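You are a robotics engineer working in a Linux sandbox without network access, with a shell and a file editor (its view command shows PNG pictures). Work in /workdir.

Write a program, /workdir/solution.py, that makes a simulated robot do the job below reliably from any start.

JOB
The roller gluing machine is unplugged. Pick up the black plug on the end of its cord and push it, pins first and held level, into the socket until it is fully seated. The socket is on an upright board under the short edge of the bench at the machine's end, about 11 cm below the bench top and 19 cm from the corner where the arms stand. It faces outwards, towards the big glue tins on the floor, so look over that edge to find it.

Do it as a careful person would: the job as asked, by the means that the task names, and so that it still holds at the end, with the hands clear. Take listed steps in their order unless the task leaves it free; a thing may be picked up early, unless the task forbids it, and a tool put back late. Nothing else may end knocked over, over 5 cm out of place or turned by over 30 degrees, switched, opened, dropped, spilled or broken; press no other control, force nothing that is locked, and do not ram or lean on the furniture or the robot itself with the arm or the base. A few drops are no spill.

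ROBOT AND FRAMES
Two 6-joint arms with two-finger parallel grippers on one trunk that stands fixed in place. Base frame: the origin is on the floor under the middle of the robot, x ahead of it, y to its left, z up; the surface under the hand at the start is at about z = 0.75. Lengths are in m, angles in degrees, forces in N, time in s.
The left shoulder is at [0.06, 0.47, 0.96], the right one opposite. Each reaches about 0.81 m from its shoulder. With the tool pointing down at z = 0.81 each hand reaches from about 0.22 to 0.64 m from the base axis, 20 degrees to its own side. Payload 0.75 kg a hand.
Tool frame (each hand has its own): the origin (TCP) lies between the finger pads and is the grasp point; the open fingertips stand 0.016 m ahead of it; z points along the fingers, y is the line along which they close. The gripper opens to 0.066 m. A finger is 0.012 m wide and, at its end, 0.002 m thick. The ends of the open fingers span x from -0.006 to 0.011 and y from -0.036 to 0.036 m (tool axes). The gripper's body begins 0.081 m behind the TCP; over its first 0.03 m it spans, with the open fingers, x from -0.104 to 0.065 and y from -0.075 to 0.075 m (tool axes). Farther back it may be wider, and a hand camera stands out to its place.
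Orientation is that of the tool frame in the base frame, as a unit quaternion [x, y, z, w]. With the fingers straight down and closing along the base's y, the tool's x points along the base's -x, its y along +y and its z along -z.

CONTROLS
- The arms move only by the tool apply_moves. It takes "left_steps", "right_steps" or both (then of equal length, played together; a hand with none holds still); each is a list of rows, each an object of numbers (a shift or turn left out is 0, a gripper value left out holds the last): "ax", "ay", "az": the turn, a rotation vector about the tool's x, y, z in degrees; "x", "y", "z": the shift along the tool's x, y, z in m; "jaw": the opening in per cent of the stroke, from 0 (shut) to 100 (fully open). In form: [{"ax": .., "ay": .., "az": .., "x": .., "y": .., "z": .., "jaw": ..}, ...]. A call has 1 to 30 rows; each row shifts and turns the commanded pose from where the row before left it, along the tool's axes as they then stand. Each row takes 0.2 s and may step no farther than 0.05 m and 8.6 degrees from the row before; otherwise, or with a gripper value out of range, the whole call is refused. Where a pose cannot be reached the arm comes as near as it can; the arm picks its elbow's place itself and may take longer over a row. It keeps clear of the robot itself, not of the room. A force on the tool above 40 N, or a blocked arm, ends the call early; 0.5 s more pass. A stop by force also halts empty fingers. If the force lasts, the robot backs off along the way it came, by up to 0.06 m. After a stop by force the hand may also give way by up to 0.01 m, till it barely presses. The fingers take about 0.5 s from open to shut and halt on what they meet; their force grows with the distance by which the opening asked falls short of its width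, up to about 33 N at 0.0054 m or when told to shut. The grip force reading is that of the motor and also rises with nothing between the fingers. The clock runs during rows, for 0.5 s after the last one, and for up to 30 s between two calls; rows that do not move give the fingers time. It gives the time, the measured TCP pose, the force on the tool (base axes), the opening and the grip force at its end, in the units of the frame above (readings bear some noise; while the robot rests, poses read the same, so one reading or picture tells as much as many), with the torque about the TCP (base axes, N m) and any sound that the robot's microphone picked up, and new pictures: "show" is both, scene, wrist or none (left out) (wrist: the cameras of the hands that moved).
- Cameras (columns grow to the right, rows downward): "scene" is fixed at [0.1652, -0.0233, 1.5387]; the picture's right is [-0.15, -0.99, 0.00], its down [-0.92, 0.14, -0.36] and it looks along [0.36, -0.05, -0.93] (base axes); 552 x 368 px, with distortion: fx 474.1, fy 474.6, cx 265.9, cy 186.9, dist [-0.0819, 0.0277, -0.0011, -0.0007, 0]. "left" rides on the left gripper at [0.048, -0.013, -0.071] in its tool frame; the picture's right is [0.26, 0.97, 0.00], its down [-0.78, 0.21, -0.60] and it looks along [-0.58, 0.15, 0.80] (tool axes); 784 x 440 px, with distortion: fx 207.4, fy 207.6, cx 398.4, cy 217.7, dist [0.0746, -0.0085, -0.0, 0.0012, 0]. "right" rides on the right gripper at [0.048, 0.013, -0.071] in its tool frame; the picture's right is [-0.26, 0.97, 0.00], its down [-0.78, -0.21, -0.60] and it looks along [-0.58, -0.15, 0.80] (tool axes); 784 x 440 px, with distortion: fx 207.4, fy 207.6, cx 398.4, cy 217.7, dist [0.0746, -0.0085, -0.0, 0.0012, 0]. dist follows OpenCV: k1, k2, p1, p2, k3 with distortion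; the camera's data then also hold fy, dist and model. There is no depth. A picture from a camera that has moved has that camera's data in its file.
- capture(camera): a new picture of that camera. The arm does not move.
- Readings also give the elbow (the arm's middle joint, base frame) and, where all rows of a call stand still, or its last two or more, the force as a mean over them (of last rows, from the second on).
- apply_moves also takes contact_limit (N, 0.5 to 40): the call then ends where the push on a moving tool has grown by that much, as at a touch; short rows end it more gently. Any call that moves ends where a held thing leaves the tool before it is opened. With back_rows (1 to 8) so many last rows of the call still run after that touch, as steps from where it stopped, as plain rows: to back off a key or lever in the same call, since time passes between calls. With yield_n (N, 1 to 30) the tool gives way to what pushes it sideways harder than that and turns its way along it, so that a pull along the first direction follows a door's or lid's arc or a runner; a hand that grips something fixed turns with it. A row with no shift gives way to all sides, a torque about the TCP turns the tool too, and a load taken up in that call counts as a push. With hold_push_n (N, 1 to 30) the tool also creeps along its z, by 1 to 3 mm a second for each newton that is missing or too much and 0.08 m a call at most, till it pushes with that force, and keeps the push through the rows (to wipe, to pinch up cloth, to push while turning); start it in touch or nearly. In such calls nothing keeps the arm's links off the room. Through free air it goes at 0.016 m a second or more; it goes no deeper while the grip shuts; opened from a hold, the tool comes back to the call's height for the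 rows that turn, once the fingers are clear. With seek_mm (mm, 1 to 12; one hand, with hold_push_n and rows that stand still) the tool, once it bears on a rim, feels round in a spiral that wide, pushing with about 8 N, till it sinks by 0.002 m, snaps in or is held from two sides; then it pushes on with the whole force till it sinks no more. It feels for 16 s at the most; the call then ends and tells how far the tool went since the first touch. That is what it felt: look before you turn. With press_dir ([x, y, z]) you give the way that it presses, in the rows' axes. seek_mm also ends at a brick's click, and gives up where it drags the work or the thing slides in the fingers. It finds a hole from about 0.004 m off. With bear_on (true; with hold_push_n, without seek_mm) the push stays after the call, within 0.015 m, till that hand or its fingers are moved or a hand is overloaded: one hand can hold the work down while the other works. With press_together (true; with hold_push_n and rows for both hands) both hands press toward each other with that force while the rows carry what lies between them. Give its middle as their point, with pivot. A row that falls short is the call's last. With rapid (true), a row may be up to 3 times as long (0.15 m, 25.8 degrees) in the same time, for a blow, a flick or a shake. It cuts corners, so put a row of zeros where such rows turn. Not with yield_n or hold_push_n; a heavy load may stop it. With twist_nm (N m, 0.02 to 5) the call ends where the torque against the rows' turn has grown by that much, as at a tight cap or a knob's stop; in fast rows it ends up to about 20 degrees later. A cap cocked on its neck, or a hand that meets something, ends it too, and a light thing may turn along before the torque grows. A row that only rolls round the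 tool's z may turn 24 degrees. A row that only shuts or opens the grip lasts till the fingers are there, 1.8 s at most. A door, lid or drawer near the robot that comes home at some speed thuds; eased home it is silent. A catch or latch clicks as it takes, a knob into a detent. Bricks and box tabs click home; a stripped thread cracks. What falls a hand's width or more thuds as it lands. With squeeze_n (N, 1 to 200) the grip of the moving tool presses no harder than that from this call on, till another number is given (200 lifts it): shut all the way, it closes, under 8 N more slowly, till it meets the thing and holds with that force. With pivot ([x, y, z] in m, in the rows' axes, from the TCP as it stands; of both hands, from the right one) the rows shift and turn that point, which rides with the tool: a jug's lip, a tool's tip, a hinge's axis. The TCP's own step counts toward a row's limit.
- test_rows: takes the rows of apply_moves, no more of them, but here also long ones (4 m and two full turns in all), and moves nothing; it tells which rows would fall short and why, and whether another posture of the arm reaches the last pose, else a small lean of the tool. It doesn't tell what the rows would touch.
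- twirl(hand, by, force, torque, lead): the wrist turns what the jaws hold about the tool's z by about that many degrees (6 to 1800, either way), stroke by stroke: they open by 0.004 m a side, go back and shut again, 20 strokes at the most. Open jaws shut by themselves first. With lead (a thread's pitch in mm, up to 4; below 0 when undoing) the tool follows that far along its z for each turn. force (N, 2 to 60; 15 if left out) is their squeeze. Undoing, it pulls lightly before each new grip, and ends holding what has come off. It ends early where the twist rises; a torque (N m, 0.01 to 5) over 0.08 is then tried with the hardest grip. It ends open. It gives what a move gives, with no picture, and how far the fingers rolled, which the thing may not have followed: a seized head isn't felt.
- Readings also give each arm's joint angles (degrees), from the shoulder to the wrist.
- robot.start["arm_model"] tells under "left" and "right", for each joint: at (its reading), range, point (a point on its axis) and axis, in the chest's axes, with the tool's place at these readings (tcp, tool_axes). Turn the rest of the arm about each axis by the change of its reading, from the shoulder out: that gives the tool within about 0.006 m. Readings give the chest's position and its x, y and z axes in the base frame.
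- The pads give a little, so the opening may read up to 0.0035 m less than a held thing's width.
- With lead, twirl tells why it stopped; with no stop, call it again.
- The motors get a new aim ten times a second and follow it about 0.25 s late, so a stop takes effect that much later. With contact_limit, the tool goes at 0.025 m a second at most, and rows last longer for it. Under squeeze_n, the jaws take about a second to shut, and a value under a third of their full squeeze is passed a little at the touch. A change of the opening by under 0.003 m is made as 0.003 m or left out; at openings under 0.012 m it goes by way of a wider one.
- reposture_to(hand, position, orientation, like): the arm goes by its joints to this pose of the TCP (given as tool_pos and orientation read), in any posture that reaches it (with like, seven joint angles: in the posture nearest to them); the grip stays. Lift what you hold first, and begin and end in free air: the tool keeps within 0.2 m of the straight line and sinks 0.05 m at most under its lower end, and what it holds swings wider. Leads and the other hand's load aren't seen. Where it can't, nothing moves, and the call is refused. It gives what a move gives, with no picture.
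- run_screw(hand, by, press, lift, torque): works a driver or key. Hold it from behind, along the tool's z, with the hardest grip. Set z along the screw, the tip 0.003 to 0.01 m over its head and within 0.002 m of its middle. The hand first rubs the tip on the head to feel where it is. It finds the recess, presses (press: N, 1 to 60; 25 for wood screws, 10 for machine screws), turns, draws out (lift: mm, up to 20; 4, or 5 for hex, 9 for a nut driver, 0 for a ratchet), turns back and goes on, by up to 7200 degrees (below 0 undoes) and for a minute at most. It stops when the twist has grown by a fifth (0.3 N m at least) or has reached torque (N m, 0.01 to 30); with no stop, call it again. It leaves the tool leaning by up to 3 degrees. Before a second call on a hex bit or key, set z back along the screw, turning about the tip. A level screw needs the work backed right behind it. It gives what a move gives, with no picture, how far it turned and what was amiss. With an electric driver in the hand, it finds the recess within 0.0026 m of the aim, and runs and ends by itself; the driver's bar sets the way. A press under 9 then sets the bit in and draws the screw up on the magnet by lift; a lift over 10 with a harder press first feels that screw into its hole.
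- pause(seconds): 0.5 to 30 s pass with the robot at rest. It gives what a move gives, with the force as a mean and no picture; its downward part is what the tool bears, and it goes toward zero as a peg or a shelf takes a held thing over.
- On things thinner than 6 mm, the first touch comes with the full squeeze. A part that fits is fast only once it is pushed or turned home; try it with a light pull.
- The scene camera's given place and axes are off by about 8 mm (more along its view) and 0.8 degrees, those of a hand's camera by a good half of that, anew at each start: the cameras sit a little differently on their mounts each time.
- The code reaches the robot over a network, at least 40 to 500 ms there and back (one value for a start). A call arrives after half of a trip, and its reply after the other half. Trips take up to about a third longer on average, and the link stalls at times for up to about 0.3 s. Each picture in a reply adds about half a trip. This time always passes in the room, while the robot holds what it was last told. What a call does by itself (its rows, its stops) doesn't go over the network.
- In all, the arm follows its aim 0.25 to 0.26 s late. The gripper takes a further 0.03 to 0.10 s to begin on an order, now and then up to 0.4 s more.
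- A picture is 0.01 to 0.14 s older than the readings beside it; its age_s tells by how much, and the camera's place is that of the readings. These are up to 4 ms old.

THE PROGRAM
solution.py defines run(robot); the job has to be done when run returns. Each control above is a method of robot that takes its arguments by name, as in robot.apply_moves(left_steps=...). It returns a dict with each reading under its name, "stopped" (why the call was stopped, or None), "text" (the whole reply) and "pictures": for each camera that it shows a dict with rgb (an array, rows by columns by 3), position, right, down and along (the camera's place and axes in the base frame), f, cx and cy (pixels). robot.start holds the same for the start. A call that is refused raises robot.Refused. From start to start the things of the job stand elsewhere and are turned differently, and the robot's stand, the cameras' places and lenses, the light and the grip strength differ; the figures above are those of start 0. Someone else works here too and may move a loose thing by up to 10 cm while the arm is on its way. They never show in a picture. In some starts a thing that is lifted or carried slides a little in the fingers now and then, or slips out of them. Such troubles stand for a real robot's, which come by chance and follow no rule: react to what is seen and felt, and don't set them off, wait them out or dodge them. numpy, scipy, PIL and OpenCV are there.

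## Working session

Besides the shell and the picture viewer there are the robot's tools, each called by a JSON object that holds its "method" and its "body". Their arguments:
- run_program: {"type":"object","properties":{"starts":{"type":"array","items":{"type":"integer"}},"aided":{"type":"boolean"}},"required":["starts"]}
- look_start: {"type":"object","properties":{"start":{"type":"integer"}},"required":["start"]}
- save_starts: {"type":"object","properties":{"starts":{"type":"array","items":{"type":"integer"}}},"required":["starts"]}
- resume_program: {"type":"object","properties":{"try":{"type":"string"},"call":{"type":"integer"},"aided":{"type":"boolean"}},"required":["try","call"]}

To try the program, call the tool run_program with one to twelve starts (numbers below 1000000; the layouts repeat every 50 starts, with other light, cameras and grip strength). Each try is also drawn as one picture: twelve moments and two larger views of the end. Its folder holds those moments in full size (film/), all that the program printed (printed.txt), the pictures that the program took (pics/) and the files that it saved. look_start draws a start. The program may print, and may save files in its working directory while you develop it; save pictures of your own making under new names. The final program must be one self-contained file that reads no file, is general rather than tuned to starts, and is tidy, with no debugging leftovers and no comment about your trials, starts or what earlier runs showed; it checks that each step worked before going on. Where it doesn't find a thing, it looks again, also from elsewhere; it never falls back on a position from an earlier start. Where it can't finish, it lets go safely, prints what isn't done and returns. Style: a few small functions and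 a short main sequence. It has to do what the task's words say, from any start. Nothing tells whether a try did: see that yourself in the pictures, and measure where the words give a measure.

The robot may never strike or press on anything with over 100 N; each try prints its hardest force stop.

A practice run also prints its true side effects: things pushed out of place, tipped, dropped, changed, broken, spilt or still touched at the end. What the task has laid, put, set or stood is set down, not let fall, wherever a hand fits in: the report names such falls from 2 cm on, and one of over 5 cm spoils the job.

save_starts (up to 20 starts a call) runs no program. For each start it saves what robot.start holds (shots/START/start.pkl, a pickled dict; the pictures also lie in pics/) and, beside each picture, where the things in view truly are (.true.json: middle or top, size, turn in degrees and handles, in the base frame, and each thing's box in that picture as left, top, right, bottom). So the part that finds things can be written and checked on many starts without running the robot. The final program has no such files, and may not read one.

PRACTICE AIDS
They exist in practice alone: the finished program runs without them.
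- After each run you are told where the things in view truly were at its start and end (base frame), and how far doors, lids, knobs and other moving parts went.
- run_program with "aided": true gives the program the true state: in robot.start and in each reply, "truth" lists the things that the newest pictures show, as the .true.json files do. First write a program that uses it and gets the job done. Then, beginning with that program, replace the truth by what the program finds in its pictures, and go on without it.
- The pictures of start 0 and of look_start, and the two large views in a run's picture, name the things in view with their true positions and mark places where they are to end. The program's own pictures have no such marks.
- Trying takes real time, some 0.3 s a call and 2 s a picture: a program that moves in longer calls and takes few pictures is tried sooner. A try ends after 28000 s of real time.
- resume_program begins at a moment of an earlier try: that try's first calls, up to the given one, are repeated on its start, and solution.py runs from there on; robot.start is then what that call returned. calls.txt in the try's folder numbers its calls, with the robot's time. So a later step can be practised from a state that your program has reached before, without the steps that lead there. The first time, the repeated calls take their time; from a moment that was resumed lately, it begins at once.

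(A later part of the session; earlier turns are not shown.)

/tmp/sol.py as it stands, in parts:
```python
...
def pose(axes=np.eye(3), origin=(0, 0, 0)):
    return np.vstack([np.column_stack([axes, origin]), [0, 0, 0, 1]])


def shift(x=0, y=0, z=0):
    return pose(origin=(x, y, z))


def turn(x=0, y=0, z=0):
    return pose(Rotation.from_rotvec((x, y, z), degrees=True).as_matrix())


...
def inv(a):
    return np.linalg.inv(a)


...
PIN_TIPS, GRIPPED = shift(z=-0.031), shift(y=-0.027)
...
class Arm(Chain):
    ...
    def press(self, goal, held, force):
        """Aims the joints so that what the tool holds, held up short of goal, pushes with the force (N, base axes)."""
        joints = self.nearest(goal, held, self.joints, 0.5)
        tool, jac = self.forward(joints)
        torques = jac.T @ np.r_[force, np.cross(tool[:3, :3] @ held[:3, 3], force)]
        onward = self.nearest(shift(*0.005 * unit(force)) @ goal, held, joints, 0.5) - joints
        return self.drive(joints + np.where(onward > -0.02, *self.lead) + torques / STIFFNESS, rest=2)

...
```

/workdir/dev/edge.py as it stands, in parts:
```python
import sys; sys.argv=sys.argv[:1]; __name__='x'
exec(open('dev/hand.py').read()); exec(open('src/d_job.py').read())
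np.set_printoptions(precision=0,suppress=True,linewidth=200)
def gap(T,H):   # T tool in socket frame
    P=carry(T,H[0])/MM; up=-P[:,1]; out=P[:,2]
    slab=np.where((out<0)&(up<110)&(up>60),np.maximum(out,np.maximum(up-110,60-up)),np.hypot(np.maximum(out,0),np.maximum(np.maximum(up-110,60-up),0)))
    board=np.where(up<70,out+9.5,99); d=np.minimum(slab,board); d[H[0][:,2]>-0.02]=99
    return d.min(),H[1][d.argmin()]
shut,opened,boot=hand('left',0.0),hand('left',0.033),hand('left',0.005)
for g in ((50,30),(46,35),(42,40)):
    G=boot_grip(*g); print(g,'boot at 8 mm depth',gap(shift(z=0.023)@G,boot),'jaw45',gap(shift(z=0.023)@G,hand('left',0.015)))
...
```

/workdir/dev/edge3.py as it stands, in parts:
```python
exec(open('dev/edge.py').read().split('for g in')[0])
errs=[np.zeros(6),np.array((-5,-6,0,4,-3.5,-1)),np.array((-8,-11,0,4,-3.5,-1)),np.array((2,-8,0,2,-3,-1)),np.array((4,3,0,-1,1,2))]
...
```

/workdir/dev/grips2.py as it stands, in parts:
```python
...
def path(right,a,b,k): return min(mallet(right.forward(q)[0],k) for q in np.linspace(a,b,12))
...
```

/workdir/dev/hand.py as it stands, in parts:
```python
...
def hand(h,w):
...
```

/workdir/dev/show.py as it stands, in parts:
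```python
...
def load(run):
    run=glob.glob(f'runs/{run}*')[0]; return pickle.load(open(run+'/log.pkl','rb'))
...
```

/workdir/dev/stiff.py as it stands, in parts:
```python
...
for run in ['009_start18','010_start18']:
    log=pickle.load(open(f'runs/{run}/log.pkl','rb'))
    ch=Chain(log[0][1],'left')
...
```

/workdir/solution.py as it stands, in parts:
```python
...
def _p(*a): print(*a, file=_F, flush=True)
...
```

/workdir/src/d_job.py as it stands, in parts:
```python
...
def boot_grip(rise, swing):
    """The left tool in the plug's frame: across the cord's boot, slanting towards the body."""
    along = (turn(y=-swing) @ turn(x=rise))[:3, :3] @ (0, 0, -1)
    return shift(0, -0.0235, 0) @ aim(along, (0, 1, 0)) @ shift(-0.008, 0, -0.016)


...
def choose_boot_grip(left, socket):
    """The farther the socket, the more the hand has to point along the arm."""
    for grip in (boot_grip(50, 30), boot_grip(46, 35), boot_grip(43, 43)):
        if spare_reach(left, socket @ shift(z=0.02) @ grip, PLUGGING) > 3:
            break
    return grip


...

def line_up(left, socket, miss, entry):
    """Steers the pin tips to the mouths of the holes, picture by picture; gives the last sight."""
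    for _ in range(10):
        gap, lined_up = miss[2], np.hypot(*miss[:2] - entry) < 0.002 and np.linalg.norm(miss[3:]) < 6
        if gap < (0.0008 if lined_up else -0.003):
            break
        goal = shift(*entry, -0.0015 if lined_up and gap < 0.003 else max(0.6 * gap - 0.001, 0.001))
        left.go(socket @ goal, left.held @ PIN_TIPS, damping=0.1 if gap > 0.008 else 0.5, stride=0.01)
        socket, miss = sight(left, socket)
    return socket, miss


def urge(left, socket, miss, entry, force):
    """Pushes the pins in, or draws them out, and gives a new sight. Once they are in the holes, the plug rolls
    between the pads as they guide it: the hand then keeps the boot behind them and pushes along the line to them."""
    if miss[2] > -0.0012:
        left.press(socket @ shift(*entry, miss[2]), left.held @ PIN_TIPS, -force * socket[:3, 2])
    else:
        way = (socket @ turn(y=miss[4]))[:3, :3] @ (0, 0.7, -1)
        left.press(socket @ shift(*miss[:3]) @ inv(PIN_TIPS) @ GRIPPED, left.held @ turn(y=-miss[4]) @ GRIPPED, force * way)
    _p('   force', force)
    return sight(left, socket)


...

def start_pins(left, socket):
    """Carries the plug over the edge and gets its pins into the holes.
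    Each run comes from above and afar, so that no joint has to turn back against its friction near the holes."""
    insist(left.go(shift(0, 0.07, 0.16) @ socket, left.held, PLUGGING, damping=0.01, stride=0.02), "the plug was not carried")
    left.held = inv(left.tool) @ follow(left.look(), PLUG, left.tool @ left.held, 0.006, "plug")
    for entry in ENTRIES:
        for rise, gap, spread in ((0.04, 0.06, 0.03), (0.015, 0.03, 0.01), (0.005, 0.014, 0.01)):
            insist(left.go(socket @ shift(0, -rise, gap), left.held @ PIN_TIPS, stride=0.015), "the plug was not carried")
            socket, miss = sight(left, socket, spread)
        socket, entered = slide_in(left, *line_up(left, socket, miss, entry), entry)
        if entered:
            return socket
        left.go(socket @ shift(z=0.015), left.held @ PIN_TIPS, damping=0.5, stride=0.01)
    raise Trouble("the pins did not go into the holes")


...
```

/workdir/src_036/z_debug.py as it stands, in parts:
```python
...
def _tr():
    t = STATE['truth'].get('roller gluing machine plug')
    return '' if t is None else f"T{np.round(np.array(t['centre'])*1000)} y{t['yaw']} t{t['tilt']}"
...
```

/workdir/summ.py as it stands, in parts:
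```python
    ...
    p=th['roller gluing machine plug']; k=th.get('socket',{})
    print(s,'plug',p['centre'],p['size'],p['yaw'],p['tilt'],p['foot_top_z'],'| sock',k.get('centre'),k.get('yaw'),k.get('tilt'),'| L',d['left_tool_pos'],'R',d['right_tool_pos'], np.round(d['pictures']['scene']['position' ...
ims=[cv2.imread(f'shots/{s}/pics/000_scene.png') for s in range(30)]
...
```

```bash
cd /workdir && cat dev/hand.py; cat > dev/clear.py <<'E'
import sys,pickle,re
args=sys.argv[1:]
exec(open('dev/edge.py').read().split('for g in')[0].replace("exec(open('src/d_job.py').read())","exec(open('/tmp/sol.py').read().split('def run(')[0])"))
boot=hand('left',0.005)
np.set_printoptions(precision=1,suppress=True,linewidth=200)
for run in args:
    LOG=pickle.load(open(f'runs/{run}/log.pkl','rb'))
    L=open(f'runs/{run}/debug.txt').read().split('\n')
    print(run)
    sock=None
    for e in LOG:
        if e['name']=='socket' and 'start_pins' in e['who']: sock=e['at']
        if e['name']=='plug' and ('line_up' in e['who'] or 'urge' in e['who']):
            r=e['reply']; tool=pose(Rotation.from_quat(r['left_orientation']).as_matrix(),r['left_tool_pos'])
            t=e['truth']['roller gluing machine plug']; s=e['truth']['socket']
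            depth=(t['centre'][1]-s['centre'][1])*1000-33
            T=inv(sock)@tool; z=T[:3,2]
            rise=np.degrees(np.arcsin(z[1])); swing=np.degrees(np.arctan2(z[0],-z[2]))
            if depth<3: print(' ',e['call'],'urge' in e['who'],'depth %.0f'%depth,'gap %.1f %s'%gap(T,boot),'tcp',T[:3,3]*1000,'rise %.1f swing %.1f'%(rise,swing),'roll %.1f'%np.degrees(np.arcsin(T[1,1])))
E
python dev/clear.py 037_start29 037_start79 037_start9 037_start59 037_start109 037_start129 2>&1 | cut -c1-140
```

```text
exec(open('dev/tools.py').read())
from scipy.spatial import cKDTree
def frustum(a,b):
    a=np.array(a);b=np.array(b);P=[]
    for t in np.linspace(0,1,int(abs(a[4]-b[4])/0.004)+2):
        x0,x1,y0,y1,z=a+(b-a)*t
        X,Y=np.meshgrid(np.linspace(x0,x1,int(abs(x1-x0)/0.004)+2),np.linspace(y0,y1,int(abs(y1-y0)/0.004)+2))
        P.append(np.c_[X.ravel(),Y.ravel(),np.full(X.size,z)])
    return np.vstack(P)
def box(x0,x1,y0,y1,z0,z1): return frustum((x0,x1,y0,y1,z0),(x0,x1,y0,y1,z1))
def hand(h,w):
    parts={}
    for s in (1,-1):
        parts[f'f{s}']=np.vstack([frustum((-0.0022,0.008,s*w,s*(w+0.002),0.016),(-0.018,0.018,s*(w+0.004),s*(w+0.02),-0.03)),frustum((-0.018,0.018,s*(w+0.004),s*(w+0.02),-0.03),(-0.03,0.026,s*(w+0.005),s*(w+0.028),-0.07)),box(-0.018,0.018,s*(w+0.005),s*(w+0.028),-0.07,-0.095)])
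    parts['rail']=box(-0.022,0.022,-0.075,0.075,-0.081,-0.12)
    parts['motor']=box(-0.025,0.025,-0.025,0.025,-0.12,-0.22)
    c=-0.013 if h=='left' else 0.013
    parts['cube']=np.vstack([box(0.04,0.065,c-0.012,c+0.012,-0.067,-0.092),box(0.02,0.05,c-0.004,c+0.004,-0.085,-0.10)])
    parts['housing']=np.vstack([box(-0.104,-0.05,-0.025,0.025,-0.095,-0.15),box(-0.06,-0.02,-0.018,0.018,-0.11,-0.15)])
    return np.vstack(list(parts.values())),np.concatenate([[k]*len(v) for k,v in parts.items()])
def clear(L,TL,R,TR,skip=0.0):
    ka=L[0][:,2]<-skip; kb=R[0][:,2]<-skip
    d,i=cKDTree(carry(TR,R[0][kb])).query(carry(TL,L[0][ka])); j=d.argmin()
    return round(d[j]*1000),L[1][ka][j],R[1][kb][i[j]]
def GR(lam,cam,y=0.004): return shift(0,y,-0.006)@turn(x=-lam)@aim((0,0,-1),(0,cam,0))@shift(-0.003,0,-0.016)
def GL(e,A):
    E,a=np.radians([e,A]); return shift(0,-0.0235,0)@aim((np.cos(E)*np.sin(a),np.sin(E),-np.cos(E)*np.cos(a)),(0,1,0))@shift(-0.0079,0,-0.016)
if __name__=='__main__':
    print(GR(20,1)[:3,2])
    L=hand('left',0.014); R=hand('right',0.018); Ro=hand('right',0.026)
    for e,A in ((30,43),(35,43),(45,30),(55,30),(55,43),(35,60),(45,20)):
        print(e,A,' | '.join('%2d %-7s %-7s %2d'%(*clear(L,GL(e,A),R,GR(lam,cam),0.02),clear(L,GL(e,A),Ro,GR(lam,cam),-1)[0]) for lam in (0,15,30) for cam in (1,-1)))
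037_start29
  46 False depth 1 gap 14.1 rail tcp [ -3.7 -37.8  40.8] rise 42.0 swing 48.5 roll 1.7
  48 False depth -1 gap 13.0 rail tcp [ -4.9 -36.1  39.2] rise 41.9 swing 48.2 roll 1.9
  50 True depth -1 gap 11.9 rail tcp [ -5.7 -36.4  38.3] rise 42.1 swing 48.2 roll 1.8
  52 True depth -2 gap 11.4 rail tcp [ -6.  -36.6  38.2] rise 42.0 swing 48.6 roll 1.6
  54 True depth -2 gap 10.3 rail tcp [ -5.5 -37.1  37.2] rise 42.2 swing 48.6 roll 1.5
  71 False depth 2 gap 10.0 rail tcp [ -6.  -38.8  40.5] rise 43.2 swing 50.8 roll 0.8
  73 False depth -1 gap 7.7 rail tcp [ -8.  -34.5  38.3] rise 43.2 swing 50.9 roll 0.6
  75 False depth 2 gap 10.2 rail tcp [ -4.4 -38.1  40.5] rise 43.1 swing 50.7 roll 0.6
  79 False depth 2 gap 10.1 rail tcp [ -5.6 -38.6  40.5] rise 43.3 swing 50.8 roll 0.3
  81 False depth -1 gap 7.9 rail tcp [ -7.9 -38.8  38. ] rise 43.3 swing 50.6 roll 0.4
  83 True depth -1 gap 7.6 rail tcp [ -7.4 -38.8  37.5] rise 42.9 swing 50.5 roll 0.4
  85 True depth -1 gap 7.3 rail tcp [ -7.3 -39.1  37. ] rise 42.9 swing 50.5 roll 0.3
  87 True depth -1 gap 7.3 rail tcp [ -7.5 -39.2  37. ] rise 42.9 swing 50.5 roll 0.5
  100 False depth 1 gap 9.2 rail tcp [ -5.5 -38.7  39.4] rise 43.3 swing 50.5 roll 0.9
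  102 False depth -2 gap 6.6 rail tcp [ -5.  -38.5  36.5] rise 43.1 swing 50.4 roll 0.7
  104 True depth -3 gap 5.5 rail tcp [ -5.7 -38.1  35.8] rise 43.0 swing 50.7 roll 0.7
  106 True depth -3 gap 4.9 rail tcp [ -5.7 -38.3  35.4] rise 42.9 swing 50.9 roll 0.8
  108 True depth -4 gap 3.8 rail tcp [ -6.  -38.   34.9] rise 42.8 swing 51.3 roll 0.8
  110 True depth -4 gap 3.3 rail tcp [ -6.1 -37.8  34.4] rise 42.9 swing 51.3 roll 0.8
  112 True depth -4 gap 3.2 rail tcp [ -6.1 -37.8  34.3] rise 42.9 swing 51.3 roll 0.8
  114 True depth -4 gap 3.5 rail tcp [ -6.  -37.7  34.1] rise 42.7 swing 51.0 roll 1.0
  116 True depth -5 gap 3.4 rail tcp [ -5.7 -37.4  33.9] rise 42.7 swing 51.0 roll 1.1
  118 True depth -5 gap 4.2 rail tcp [ -5.2 -37.8  34.5] rise 42.8 swing 50.8 roll 1.0
  120 True depth -3 gap 4.4 rail tcp [ -4.2 -38.4  35.5] rise 42.9 swing 51.5 roll 0.0
  133 False depth 1 gap 3.9 rail tcp [ -5.6 -39.7  37.9] rise 42.7 swing 53.8 roll -0.2
  135 False depth 1 gap 3.4 rail tcp [ -3.2 -39.2  37.8] rise 42.7 swing 54.1 roll -0.6
  137 False depth 1 gap 3.6 rail tcp [ -7.7 -38.8  38. ] rise 43.2 swing 53.8 roll -0.6
  139 False depth 2 gap 5.3 rail tcp [ -5.2 -40.3  39.1] rise 43.0 swing 53.6 roll -0.2
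  141 False depth 0 gap 3.8 rail tcp [ -5.  -41.2  37.4] rise 42.4 swing 53.9 roll -0.5
  143 True depth 0 gap 3.6 rail tcp [ -4.5 -41.5  37. ] rise 42.2 swing 53.9 roll -0.6
  145 True depth 0 gap 3.9 rail tcp [ -4.6 -41.4  37.1] rise 42.3 swing 53.7 roll -0.4
  147 True depth 0 gap 3.8 rail tcp [ -4.4 -41.7  36.9] rise 42.4 swing 53.6 roll -0.7
  158 False depth 2 gap 5.3 rail tcp [ -4.8 -39.8  39.5] rise 42.3 swing 54.0 roll -0.0
  160 False depth 0 gap 3.5 rail tcp [ -4.6 -37.4  37.4] rise 42.3 swing 53.9 roll -0.1
  162 False depth 0 gap 3.5 rail tcp [ -4.6 -37.4  37.4] rise 42.3 swing 53.9 roll -0.1
  164 False depth 0 gap 3.4 rail tcp [ -4.6 -37.3  37.6] rise 42.3 swing 54.1 roll -0.2
  166 False depth 1 gap 3.1 rail tcp [ -4.2 -37.7  37.3] rise 42.4 swing 54.1 roll -0.6
  168 False depth 1 gap 3.2 rail tcp [ -4.2 -37.6  37.4] rise 42.5 swing 54.0 roll -0.6
  170 False depth 2 gap 3.2 rail tcp [ -1.4 -38.2  38.4] rise 42.2 swing 55.0 roll -1.3
  174 False depth 2 gap 3.2 rail tcp [ -5.7 -36.8  38.5] rise 43.0 swing 54.5 roll -0.4
  176 True depth 2 gap 3.1 rail tcp [ -5.8 -37.3  37.8] rise 42.8 swing 54.4 roll -1.1
  178 True depth 2 gap 3.0 rail tcp [ -4.9 -38.4  37.7] rise 42.7 swing 54.6 roll -1.6
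  180 True depth 2 gap 3.0 rail tcp [ -4.9 -38.5  37.7] rise 42.7 swing 54.6 roll -1.6
037_start79
  47 False depth 0 gap 12.7 rail tcp [ -5.9 -36.8  39.3] rise 41.2 swing 49.0 roll 1.4
  49 False depth -2 gap 11.1 rail tcp [ -5.2 -36.7  37.4] rise 41.3 swing 48.7 roll 1.5
  51 True depth -2 gap 10.5 rail tcp [ -4.7 -37.5  37. ] rise 41.3 swing 48.9 roll 1.1
  53 True depth -5 gap 7.4 rail tcp [ -6.8 -38.2  34.3] rise 40.8 swing 49.5 roll 1.1
  55 True depth -5 gap 6.9 rail tcp [ -7.  -38.3  33.6] rise 40.7 swing 49.4 roll 1.2
  57 True depth -6 gap 5.8 rail tcp [ -6.7 -38.1  32.9] rise 41.0 swing 49.4 roll 1.4
  59 True depth -6 gap 5.1 rail tcp [ -6.8 -38.2  32.1] rise 41.2 swing 49.3 roll 1.2
  61 True depth -7 gap 4.8 rail tcp [ -6.8 -38.   31.6] rise 41.1 swing 49.2 roll 1.3
  63 True depth -7 gap 4.4 rail tcp [ -7.1 -37.9  31.1] rise 41.1 swing 49.1 roll 1.4
  65 True depth -8 gap 3.8 rail tcp [ -7.1 -38.   30.4] rise 41.2 swing 49.0 roll 1.4
037_start9
  46 False depth 0 gap 24.0 rail tcp [ -2.3 -40.2  40.1] rise 43.0 swing 41.1 roll 0.3
  48 False depth -2 gap 21.6 rail tcp [ -1.3 -40.9  37.7] rise 42.9 swing 41.3 roll 0.1
  50 True depth -5 gap 18.5 rail tcp [ -1.3 -42.4  35. ] rise 42.7 swing 41.8 roll 0.2
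  52 True depth -6 gap 16.3 rail tcp [ -1.9 -42.   32.8] rise 42.8 swing 41.7 roll 0.5
  54 True depth -9 gap 14.4 rail tcp [ -1.7 -41.4  31. ] rise 42.6 swing 41.8 roll 0.6
  56 True depth -11 gap 11.4 rail tcp [ -2.6 -40.6  28.4] rise 43.0 swing 41.7 roll 0.7
037_start59
  44 False depth 1 gap 23.7 rail tcp [ -4.2 -39.9  39.2] rise 44.4 swing 39.7 roll 0.6
  46 False depth -1 gap 21.6 rail tcp [ -5.  -39.7  36.3] rise 44.5 swing 39.2 roll 0.5
  48 True depth -2 gap 21.0 rail tcp [ -3.5 -41.3  35.5] rise 44.2 swing 39.5 roll 0.3
  50 True depth -4 gap 19.0 rail tcp [ -4.6 -41.   33.7] rise 44.2 swing 39.4 roll 0.5
  52 True depth -6 gap 17.4 rail tcp [ -4.  -40.9  32.1] rise 44.2 swing 39.5 roll 0.6
  54 True depth -7 gap 16.3 rail tcp [ -3.8 -40.7  31.1] rise 44.3 swing 39.6 roll 0.4
  56 True depth -7 gap 16.4 rail tcp [ -3.8 -40.8  31. ] rise 44.2 swing 39.6 roll 0.3
  58 True depth -8 gap 14.9 rail tcp [ -4.3 -41.   29.8] rise 44.0 swing 39.9 roll 0.2
  60 True depth -8 gap 14.9 rail tcp [ -4.6 -41.8  29. ] rise 43.9 swing 39.6 roll 0.0
  62 True depth -8 gap 14.4 rail tcp [ -4.5 -41.7  29.1] rise 44.1 swing 39.9 roll -0.0
037_start109
  49 False depth 1 gap 25.4 rail tcp [ -2.6 -39.1  39.7] rise 44.7 swing 39.0 roll -0.1
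  51 False depth -2 gap 23.0 rail tcp [ -2.8 -38.5  37.1] rise 44.6 swing 38.9 roll -0.0
  53 True depth -1 gap 22.4 rail tcp [ -2.7 -37.5  37.9] rise 44.9 swing 39.5 roll 0.0
  55 True depth -4 gap 19.6 rail tcp [ -2.7 -39.3  34.8] rise 44.8 swing 39.6 roll -0.5
  57 True depth -5 gap 18.8 rail tcp [ -2.8 -39.6  34. ] rise 44.6 swing 39.7 roll -0.3
  59 True depth -6 gap 18.0 rail tcp [ -2.9 -39.4  33.5] rise 44.6 swing 39.9 roll -0.0
  61 True depth -6 gap 16.8 rail tcp [ -3.2 -39.2  33. ] rise 44.6 swing 40.3 roll -0.0
  63 True depth -7 gap 14.6 rail tcp [ -3.4 -39.6  31.2] rise 44.2 swing 41.1 roll -0.5
  65 True depth -8 gap 12.0 rail tcp [ -2.9 -40.7  29.9] rise 43.4 swing 42.6 roll -1.3
  67 True depth -8 gap 11.8 rail tcp [ -2.5 -41.   30.8] rise 43.1 swing 43.6 roll -1.3
037_start129
  71 False depth 2 gap 36.5 f-1 tcp [ -5.2 -41.2  41.6] rise 37.5 swing 33.7 roll -0.9
  73 False depth -2 gap 32.0 f-1 tcp [ -5.1 -40.6  37.3] rise 37.5 swing 34.0 roll -1.1
  75 True depth -4 gap 30.6 f-1 tcp [ -6.  -41.7  35.8] rise 37.4 swing 33.6 roll -1.0
  77 True depth -5 gap 29.4 f-1 tcp [ -6.7 -41.5  34.5] rise 37.2 swing 33.6 roll -0.9
  79 True depth -6 gap 28.6 f-1 tcp [ -6.8 -41.4  33.6] rise 37.2 swing 33.5 roll -0.8
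  81 True depth -7 gap 27.8 f-1 tcp [ -6.7 -41.1  32.7] rise 36.9 swing 33.5 roll -0.8
  83 True depth -9 gap 25.8 f-1 tcp [ -7.1 -41.   30.4] rise 36.8 swing 33.1 roll -0.8
  85 True depth -10 gap 24.7 f-1 tcp [ -6.7 -41.   29.3] rise 36.6 swing 33.0 roll -0.9
```

```bash
cd /workdir && cat dev/show.py && python dev/show.py 3 037_start29:109,111,113 
```

```text
exec(open('dev/tools.py').read())
def load(run):
    run=glob.glob(f'runs/{run}*')[0]; return pickle.load(open(run+'/log.pkl','rb'))
def view(e):
    v=View(e['picture'],e['place']); v.hidden=np.unpackbits(e['hidden'])[:v.grey.size].reshape(v.grey.shape); return v
def tile(e,label,W=390,r=None):
    v=view(e); far=np.linalg.norm(e['at'][:3,3]-v.place[:3,3]); r=r or {'plug':0.05,'socket':0.075,'tips':0.06}[e['name']]
    h=r/far*v.lens[0,0]; items=[(e['shape'],e['at'],(0,255,0))]
    if e['name']=='plug': items.append(([(p,1) for p in PINS]+[(BODY,None)],e['at'],(0,0,255)))
    return draw(v,items,half=(h,h*0.8),k=W/2/h,text=f"{label} {e['who'].split('>')[0]} {e['score']:.2f}")
if __name__=='__main__':
    I=[]
    for a in sys.argv[2:]:
        run,_,sel=a.partition(':'); L=load(run)
        idx=[i for i,e in enumerate(L) if (not sel and e['name']!='tips') or any(s and (s==str(i) or s==str(i-len(L)) or (not s.lstrip('-').isdigit() and s in e['who'] and e['name']!='tips')) for s in sel.split(','))]
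        I+=[tile(L[i],f'{run[-3:]}#{i}',1950//int(sys.argv[1])) for i in idx]
    mont(I,int(sys.argv[1]),w=1950//int(sys.argv[1]))
```

View /tmp/a.png

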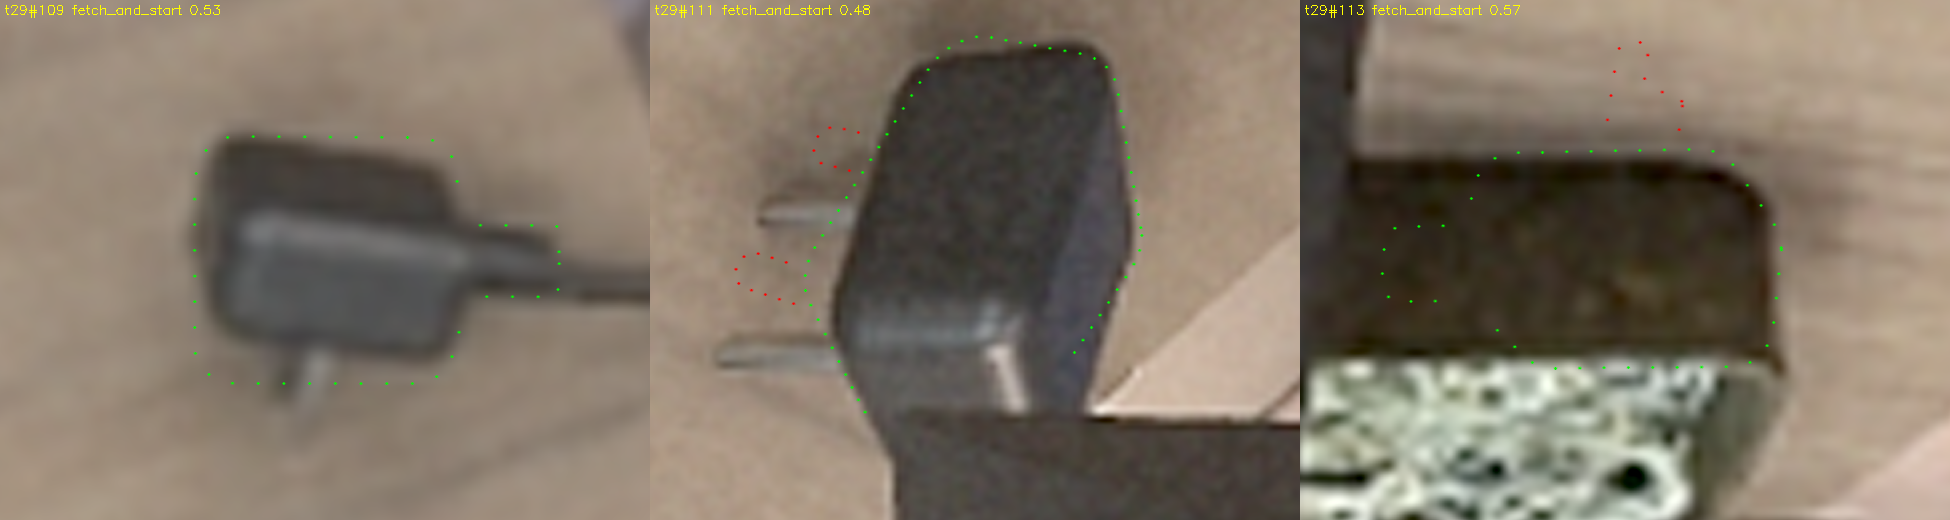

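```bash
cd /workdir && python - <<'E'
p='src/d_job.py'; s=open(p).read()
s=s.replace('''def line_up(left, socket, miss, entry):''','''def least_yaw(left):
    """The plug may have rolled between the pads. Turned less than this about its cord, it would take the hand into the bench's edge."""
    along = left.held[2, :3]
    return np.degrees(np.arctan2(along[0], -along[2])) - 45


def line_up(left, socket, miss, entry):''')
s=s.replace('''    for _ in range(10):
        gap, lined_up = miss[2], np.hypot(*miss[:2] - entry) < 0.002 and np.linalg.norm(miss[3:]) < 6
''','''    for _ in range(10):
        yaw = max(0, least_yaw(left))
        gap, lined_up = miss[2], np.hypot(*miss[:2] - entry) < 0.002 and np.linalg.norm(miss[3:] - (0, yaw, 0)) < 6
''')
s=s.replace("max(0.6 * gap - 0.001, 0.001))\n","max(0.6 * gap - 0.001, 0.001)) @ turn(y=yaw)\n")
old=s[s.index('    if miss[2] > -0.0012:'):s.index("    _p('   force', force)")]
new='''    if miss[2] > -0.0012:
        goal, held = shift(*entry, miss[2]) @ turn(y=max(0, least_yaw(left))), PIN_TIPS
        way = socket[:3, :3] @ (0, 0, -1)
    else:
        goal, held = shift(*miss[:3]) @ inv(PIN_TIPS) @ GRIPPED, turn(y=-max(miss[4], least_yaw(left))) @ GRIPPED
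        way = (socket @ turn(y=miss[4]))[:3, :3] @ (0, 0.7, -1)
    left.press(socket @ goal, left.held @ held, force * way)
'''
s=s.replace(old,new)
s=s.replace("boot_grip(43, 43)","boot_grip(43, 42)")
open(p,'w').write(s)
E
./build.sh final && cp solution.py /tmp/sol.py && ./build.sh && python - <<'E'
import sys; sys.path.insert(0,'/tmp')
from sol import *
class L: pass
l=L(); l.held=inv(boot_grip(43,51)); y=least_yaw(l); print(y)
z=(turn(y=y)@inv(l.held))[:3,2]; print(np.degrees(np.arctan2(z[0],-z[2])))
z=inv(l.held@turn(y=-y))[:3,2]; print(np.degrees(np.arctan2(z[0],-z[2])))
E
```

```text
6.0
44.99999999999999
44.999999999999986
```

{"method": "run_program", "body": {"starts": [29,79,179,229,9,159,3,17], "aided": true}}

```text
start 29: the program ran to its end; ended at 239 s after 140 calls; force stops 5, the hardest at 40 N; side effects: none; picture: runs/038_start29/film.png
truly, at the start (base frame, m): roller gluing machine plug middle [0.557, -0.243, 0.771], turned 115.0 degrees; socket middle [0.53, -0.052, 0.64], turned -180.0 degrees; wooden mallet middle [0.794, -0.366, 0.804], turned 151.0 degrees; white work tray middle [0.665, -0.435, 0.765], turned 90.0 degrees; tangle of rubber bands middle [0.759, -0.335, 0.769], turned 105.0 degrees; tangle of rubber bands middle [0.737, -0.254, 0.769], turned 105.0 degrees; batch card middle [0.652, -0.62, 0.759], turned 99.0 degrees; glued block of batch cards middle [0.648, -0.625, 0.755], turned 92.0 degrees; tangle of rubber bands middle [0.715, -0.17, 0.769], turned 105.0 degrees
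truly, at the end (base frame, m): roller gluing machine plug middle [0.53, -0.036, 0.64], turned 2.0 degrees; socket middle [0.53, -0.052, 0.64], turned -180.0 degrees; white work tray middle [0.665, -0.435, 0.765], turned 90.0 degrees; wooden mallet middle [0.794, -0.366, 0.804], turned 151.0 degrees; batch card middle [0.652, -0.62, 0.759], turned 99.0 degrees; glued block of batch cards middle [0.648, -0.625, 0.755], turned 92.0 degrees
The plug is not seated: the plug is in the socket but did not click home.

start 79: the program ran to its end; ended at 249 s after 161 calls; force stops 5, the hardest at 40 N; side effects: none; picture: runs/038_start79/film.png
truly, at the start (base frame, m): roller gluing machine plug middle [0.557, -0.243, 0.771], turned 115.0 degrees; socket middle [0.53, -0.052, 0.64], turned -180.0 degrees; wooden mallet middle [0.795, -0.366, 0.804], turned 151.0 degrees
truly, at the end (base frame, m): roller gluing machine plug middle [0.53, -0.036, 0.64], turned 2.0 degrees; socket middle [0.53, -0.052, 0.64], turned -180.0 degrees; white work tray middle [0.665, -0.435, 0.765], turned 90.0 degrees; wooden mallet middle [0.795, -0.366, 0.804], turned 151.0 degrees; batch card middle [0.652, -0.62, 0.759], turned 99.0 degrees; glued block of batch cards middle [0.648, -0.625, 0.755], turned 92.0 degrees
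The plug is not seated: the plug is in the socket but did not click home.

start 179: the program ran to its end; ended at 188 s after 118 calls; force stops 0; side effects: none; picture: runs/038_start179/film.png
truly, at the start (base frame, m): roller gluing machine plug middle [0.557, -0.243, 0.771], turned 115.0 degrees; socket middle [0.53, -0.052, 0.64], turned -180.0 degrees; wooden mallet middle [0.794, -0.366, 0.804], turned 151.0 degrees; white work tray middle [0.665, -0.435, 0.765], turned 90.0 degrees; tangle of rubber bands middle [0.715, -0.17, 0.769], turned 105.0 degrees; tangle of rubber bands middle [0.737, -0.254, 0.769], turned 105.0 degrees; tangle of rubber bands middle [0.759, -0.335, 0.769], turned 105.0 degrees; rubber band tin middle [0.766, -0.245, 0.769], turned 105.0 degrees
truly, at the end (base frame, m): roller gluing machine plug middle [0.53, -0.038, 0.64], turned 1.0 degrees; socket middle [0.53, -0.052, 0.64], turned -180.0 degrees; roller gluing machine cord middle [0.752, -0.039, 0.579]; tangle of rubber bands middle [0.715, -0.17, 0.769], turned 105.0 degrees; tangle of rubber bands middle [0.773, -0.155, 0.769], turned 105.0 degrees; tangle of rubber bands middle [0.737, -0.254, 0.769], turned 105.0 degrees; white work tray middle [0.665, -0.435, 0.765], turned 90.0 degrees; rubber band tin middle [0.766, -0.245, 0.769], turned 105.0 degrees; wooden mallet middle [0.794, -0.366, 0.804], turned 151.0 degrees; tangle of rubber bands middle [0.795, -0.237, 0.769], turned 105.0 degrees; batch card middle [0.652, -0.62, 0.759], turned 99.0 degrees; glued block of batch cards middle [0.648, -0.625, 0.755], turned 92.0 degrees
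The plug is seated in the socket.

start 229: the program ran to its end; ended at 175 s after 97 calls; force stops 0; side effects: none; picture: runs/038_start229/film.png
truly, at the start (base frame, m): roller gluing machine plug middle [0.557, -0.243, 0.771], turned 115.0 degrees; socket middle [0.53, -0.052, 0.64], turned -180.0 degrees; wooden mallet middle [0.794, -0.366, 0.804], turned 151.0 degrees; white work tray middle [0.665, -0.435, 0.765], turned 90.0 degrees; tangle of rubber bands middle [0.737, -0.254, 0.769], turned 105.0 degrees; tangle of rubber bands middle [0.759, -0.335, 0.769], turned 105.0 degrees; tangle of rubber bands middle [0.715, -0.17, 0.769], turned 105.0 degrees
truly, at the end (base frame, m): roller gluing machine plug middle [0.53, -0.037, 0.64], turned 1.0 degrees; socket middle [0.53, -0.052, 0.64], turned -180.0 degrees; tangle of rubber bands middle [0.715, -0.17, 0.769], turned 105.0 degrees; roller gluing machine cord middle [0.752, -0.039, 0.579]; tangle of rubber bands middle [0.773, -0.155, 0.769], turned 105.0 degrees; tangle of rubber bands middle [0.737, -0.254, 0.769], turned 105.0 degrees; white work tray middle [0.665, -0.435, 0.765], turned 90.0 degrees; rubber band tin middle [0.766, -0.245, 0.769], turned 105.0 degrees; wooden mallet middle [0.794, -0.366, 0.804], turned 151.0 degrees; tangle of rubber bands middle [0.795, -0.237, 0.769], turned 105.0 degrees; batch card middle [0.652, -0.62, 0.759], turned 99.0 degrees; glued block of batch cards middle [0.648, -0.625, 0.755], turned 92.0 degrees
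The plug is seated in the socket.

start 9: the program ran to its end; ended at 124 s after 90 calls; force stops 0; side effects: none; picture: runs/038_start9/film.png
truly, at the start (base frame, m): roller gluing machine plug middle [0.523, -0.135, 0.771], turned -85.0 degrees; socket middle [0.53, -0.052, 0.64], turned -180.0 degrees; wooden mallet middle [0.795, -0.366, 0.804], turned 151.0 degrees
truly, at the end (base frame, m): roller gluing machine plug middle [0.53, -0.037, 0.64], turned 1.0 degrees; socket middle [0.53, -0.052, 0.64], turned -180.0 degrees; roller gluing machine cord middle [0.658, -0.027, 0.686]; white work tray middle [0.665, -0.435, 0.765], turned 90.0 degrees; rubber band tin middle [0.766, -0.244, 0.769], turned 105.0 degrees; wooden mallet middle [0.795, -0.366, 0.804], turned 151.0 degrees; batch card middle [0.652, -0.62, 0.759], turned 99.0 degrees; glued block of batch cards middle [0.648, -0.625, 0.755], turned 92.0 degrees
The plug is seated in the socket.

start 159: the program ran to its end; ended at 314 s after 207 calls; force stops 0; side effects: none; picture: runs/038_start159/film.png
truly, at the start (base frame, m): roller gluing machine plug middle [0.523, -0.136, 0.771], turned -85.0 degrees; socket middle [0.53, -0.052, 0.64], turned -180.0 degrees; wooden mallet middle [0.794, -0.366, 0.804], turned 151.0 degrees; white work tray middle [0.665, -0.435, 0.765], turned 90.0 degrees; tangle of rubber bands middle [0.737, -0.254, 0.769], turned 105.0 degrees; tangle of rubber bands middle [0.715, -0.17, 0.769], turned 105.0 degrees; tangle of rubber bands middle [0.759, -0.335, 0.769], turned 105.0 degrees; rubber band tin middle [0.766, -0.245, 0.769], turned 105.0 degrees
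truly, at the end (base frame, m): roller gluing machine plug middle [0.53, -0.038, 0.64], turned 1.0 degrees; socket middle [0.53, -0.052, 0.64], turned -180.0 degrees; roller gluing machine cord middle [0.656, -0.025, 0.664]; tangle of rubber bands middle [0.715, -0.17, 0.769], turned 105.0 degrees; tangle of rubber bands middle [0.773, -0.155, 0.769], turned 105.0 degrees; white work tray middle [0.665, -0.435, 0.765], turned 90.0 degrees; tangle of rubber bands middle [0.737, -0.254, 0.769], turned 105.0 degrees; rubber band tin middle [0.766, -0.245, 0.769], turned 105.0 degrees; wooden mallet middle [0.794, -0.366, 0.804], turned 151.0 degrees; batch card middle [0.652, -0.62, 0.759], turned 99.0 degrees; glued block of batch cards middle [0.648, -0.625, 0.755], turned 92.0 degrees
The plug is seated in the socket.

start 3: the program ran to its end; ended at 192 s after 108 calls; force stops 0; side effects: none; picture: runs/038_start3/film.png
truly, at the start (base frame, m): roller gluing machine plug middle [0.443, -0.06, 0.766], turned -55.0 degrees; socket middle [0.48, -0.002, 0.64], turned -180.0 degrees; wooden mallet middle [0.744, -0.316, 0.804], turned 151.0 degrees; roller gluing machine cord middle [0.576, 0.002, 0.661]; tangle of rubber bands middle [0.665, -0.12, 0.769], turned 105.0 degrees
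truly, at the end (base frame, m): roller gluing machine plug middle [0.48, 0.012, 0.64], turned 0.0 degrees; socket middle [0.48, -0.002, 0.64], turned -180.0 degrees; roller gluing machine cord middle [0.602, 0.012, 0.708]; tangle of rubber bands middle [0.665, -0.12, 0.769], turned 105.0 degrees; tangle of rubber bands middle [0.723, -0.105, 0.769], turned 105.0 degrees; white work tray middle [0.615, -0.385, 0.765], turned 90.0 degrees; batch card middle [0.602, -0.57, 0.759], turned 99.0 degrees; glued block of batch cards middle [0.598, -0.575, 0.755], turned 92.0 degrees; tangle of rubber bands middle [0.687, -0.204, 0.769], turned 105.0 degrees; wooden mallet middle [0.744, -0.316, 0.804], turned 151.0 degrees; rubber band tin middle [0.716, -0.195, 0.769], turned 105.0 degrees; rubber stamp middle [0.595, -0.7, 0.79], turned 90.0 degrees
Once more: the plug had to be stood up first.
The plug is seated in the socket.

start 17: the program ran to its end; ended at 136 s after 78 calls; force stops 0; side effects: none; picture: runs/038_start17/film.png
truly, at the start (base frame, m): roller gluing machine plug middle [0.393, -0.076, 0.771], turned -167.0 degrees; socket middle [0.43, -0.002, 0.64], turned -180.0 degrees; wooden mallet middle [0.694, -0.316, 0.804], turned 151.0 degrees; tangle of rubber bands middle [0.615, -0.12, 0.769], turned 105.0 degrees; tangle of rubber bands middle [0.637, -0.204, 0.769], turned 105.0 degrees; tangle of rubber bands middle [0.673, -0.105, 0.769], turned 105.0 degrees; rubber band tin middle [0.666, -0.195, 0.769], turned 105.0 degrees; white work tray middle [0.565, -0.385, 0.765], turned 90.0 degrees; tangle of rubber bands middle [0.659, -0.285, 0.769], turned 105.0 degrees; tangle of rubber bands middle [0.695,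 -0.187, 0.769], turned 105.0 degrees
truly, at the end (base frame, m): roller gluing machine plug middle [0.43, 0.012, 0.64], turned -1.0 degrees; socket middle [0.43, -0.002, 0.64], turned -180.0 degrees; roller gluing machine cord middle [0.635, -0.004, 0.575]; tangle of rubber bands middle [0.615, -0.12, 0.769], turned 105.0 degrees; white work tray middle [0.565, -0.385, 0.765], turned 90.0 degrees; batch card middle [0.552, -0.57, 0.759], turned 99.0 degrees; glued block of batch cards middle [0.548, -0.575, 0.755], turned 92.0 degrees; tangle of rubber bands middle [0.673, -0.105, 0.769], turned 105.0 degrees; wooden mallet middle [0.694, -0.316, 0.804], turned 151.0 degrees; rubber stamp middle [0.545, -0.7, 0.79], turned 90.0 degrees; tangle of rubber bands middle [0.637, -0.204, 0.769], turned 105.0 degrees; rubber band tin middle [0.666, -0.195, 0.769], turned 105.0 degrees; yellow pull ring middle [0.671, -0.459, 0.752], turned 98.0 degrees; glue pot lid middle [0.72, -0.409, 0.834], turned 90.0 degrees; tangle of rubber bands middle [0.695, -0.187, 0.769], turned 105.0 degrees; tangle of rubber bands middle [0.659, -0.285, 0.769], turned 105.0 degrees
The plug is seated in the socket.
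```

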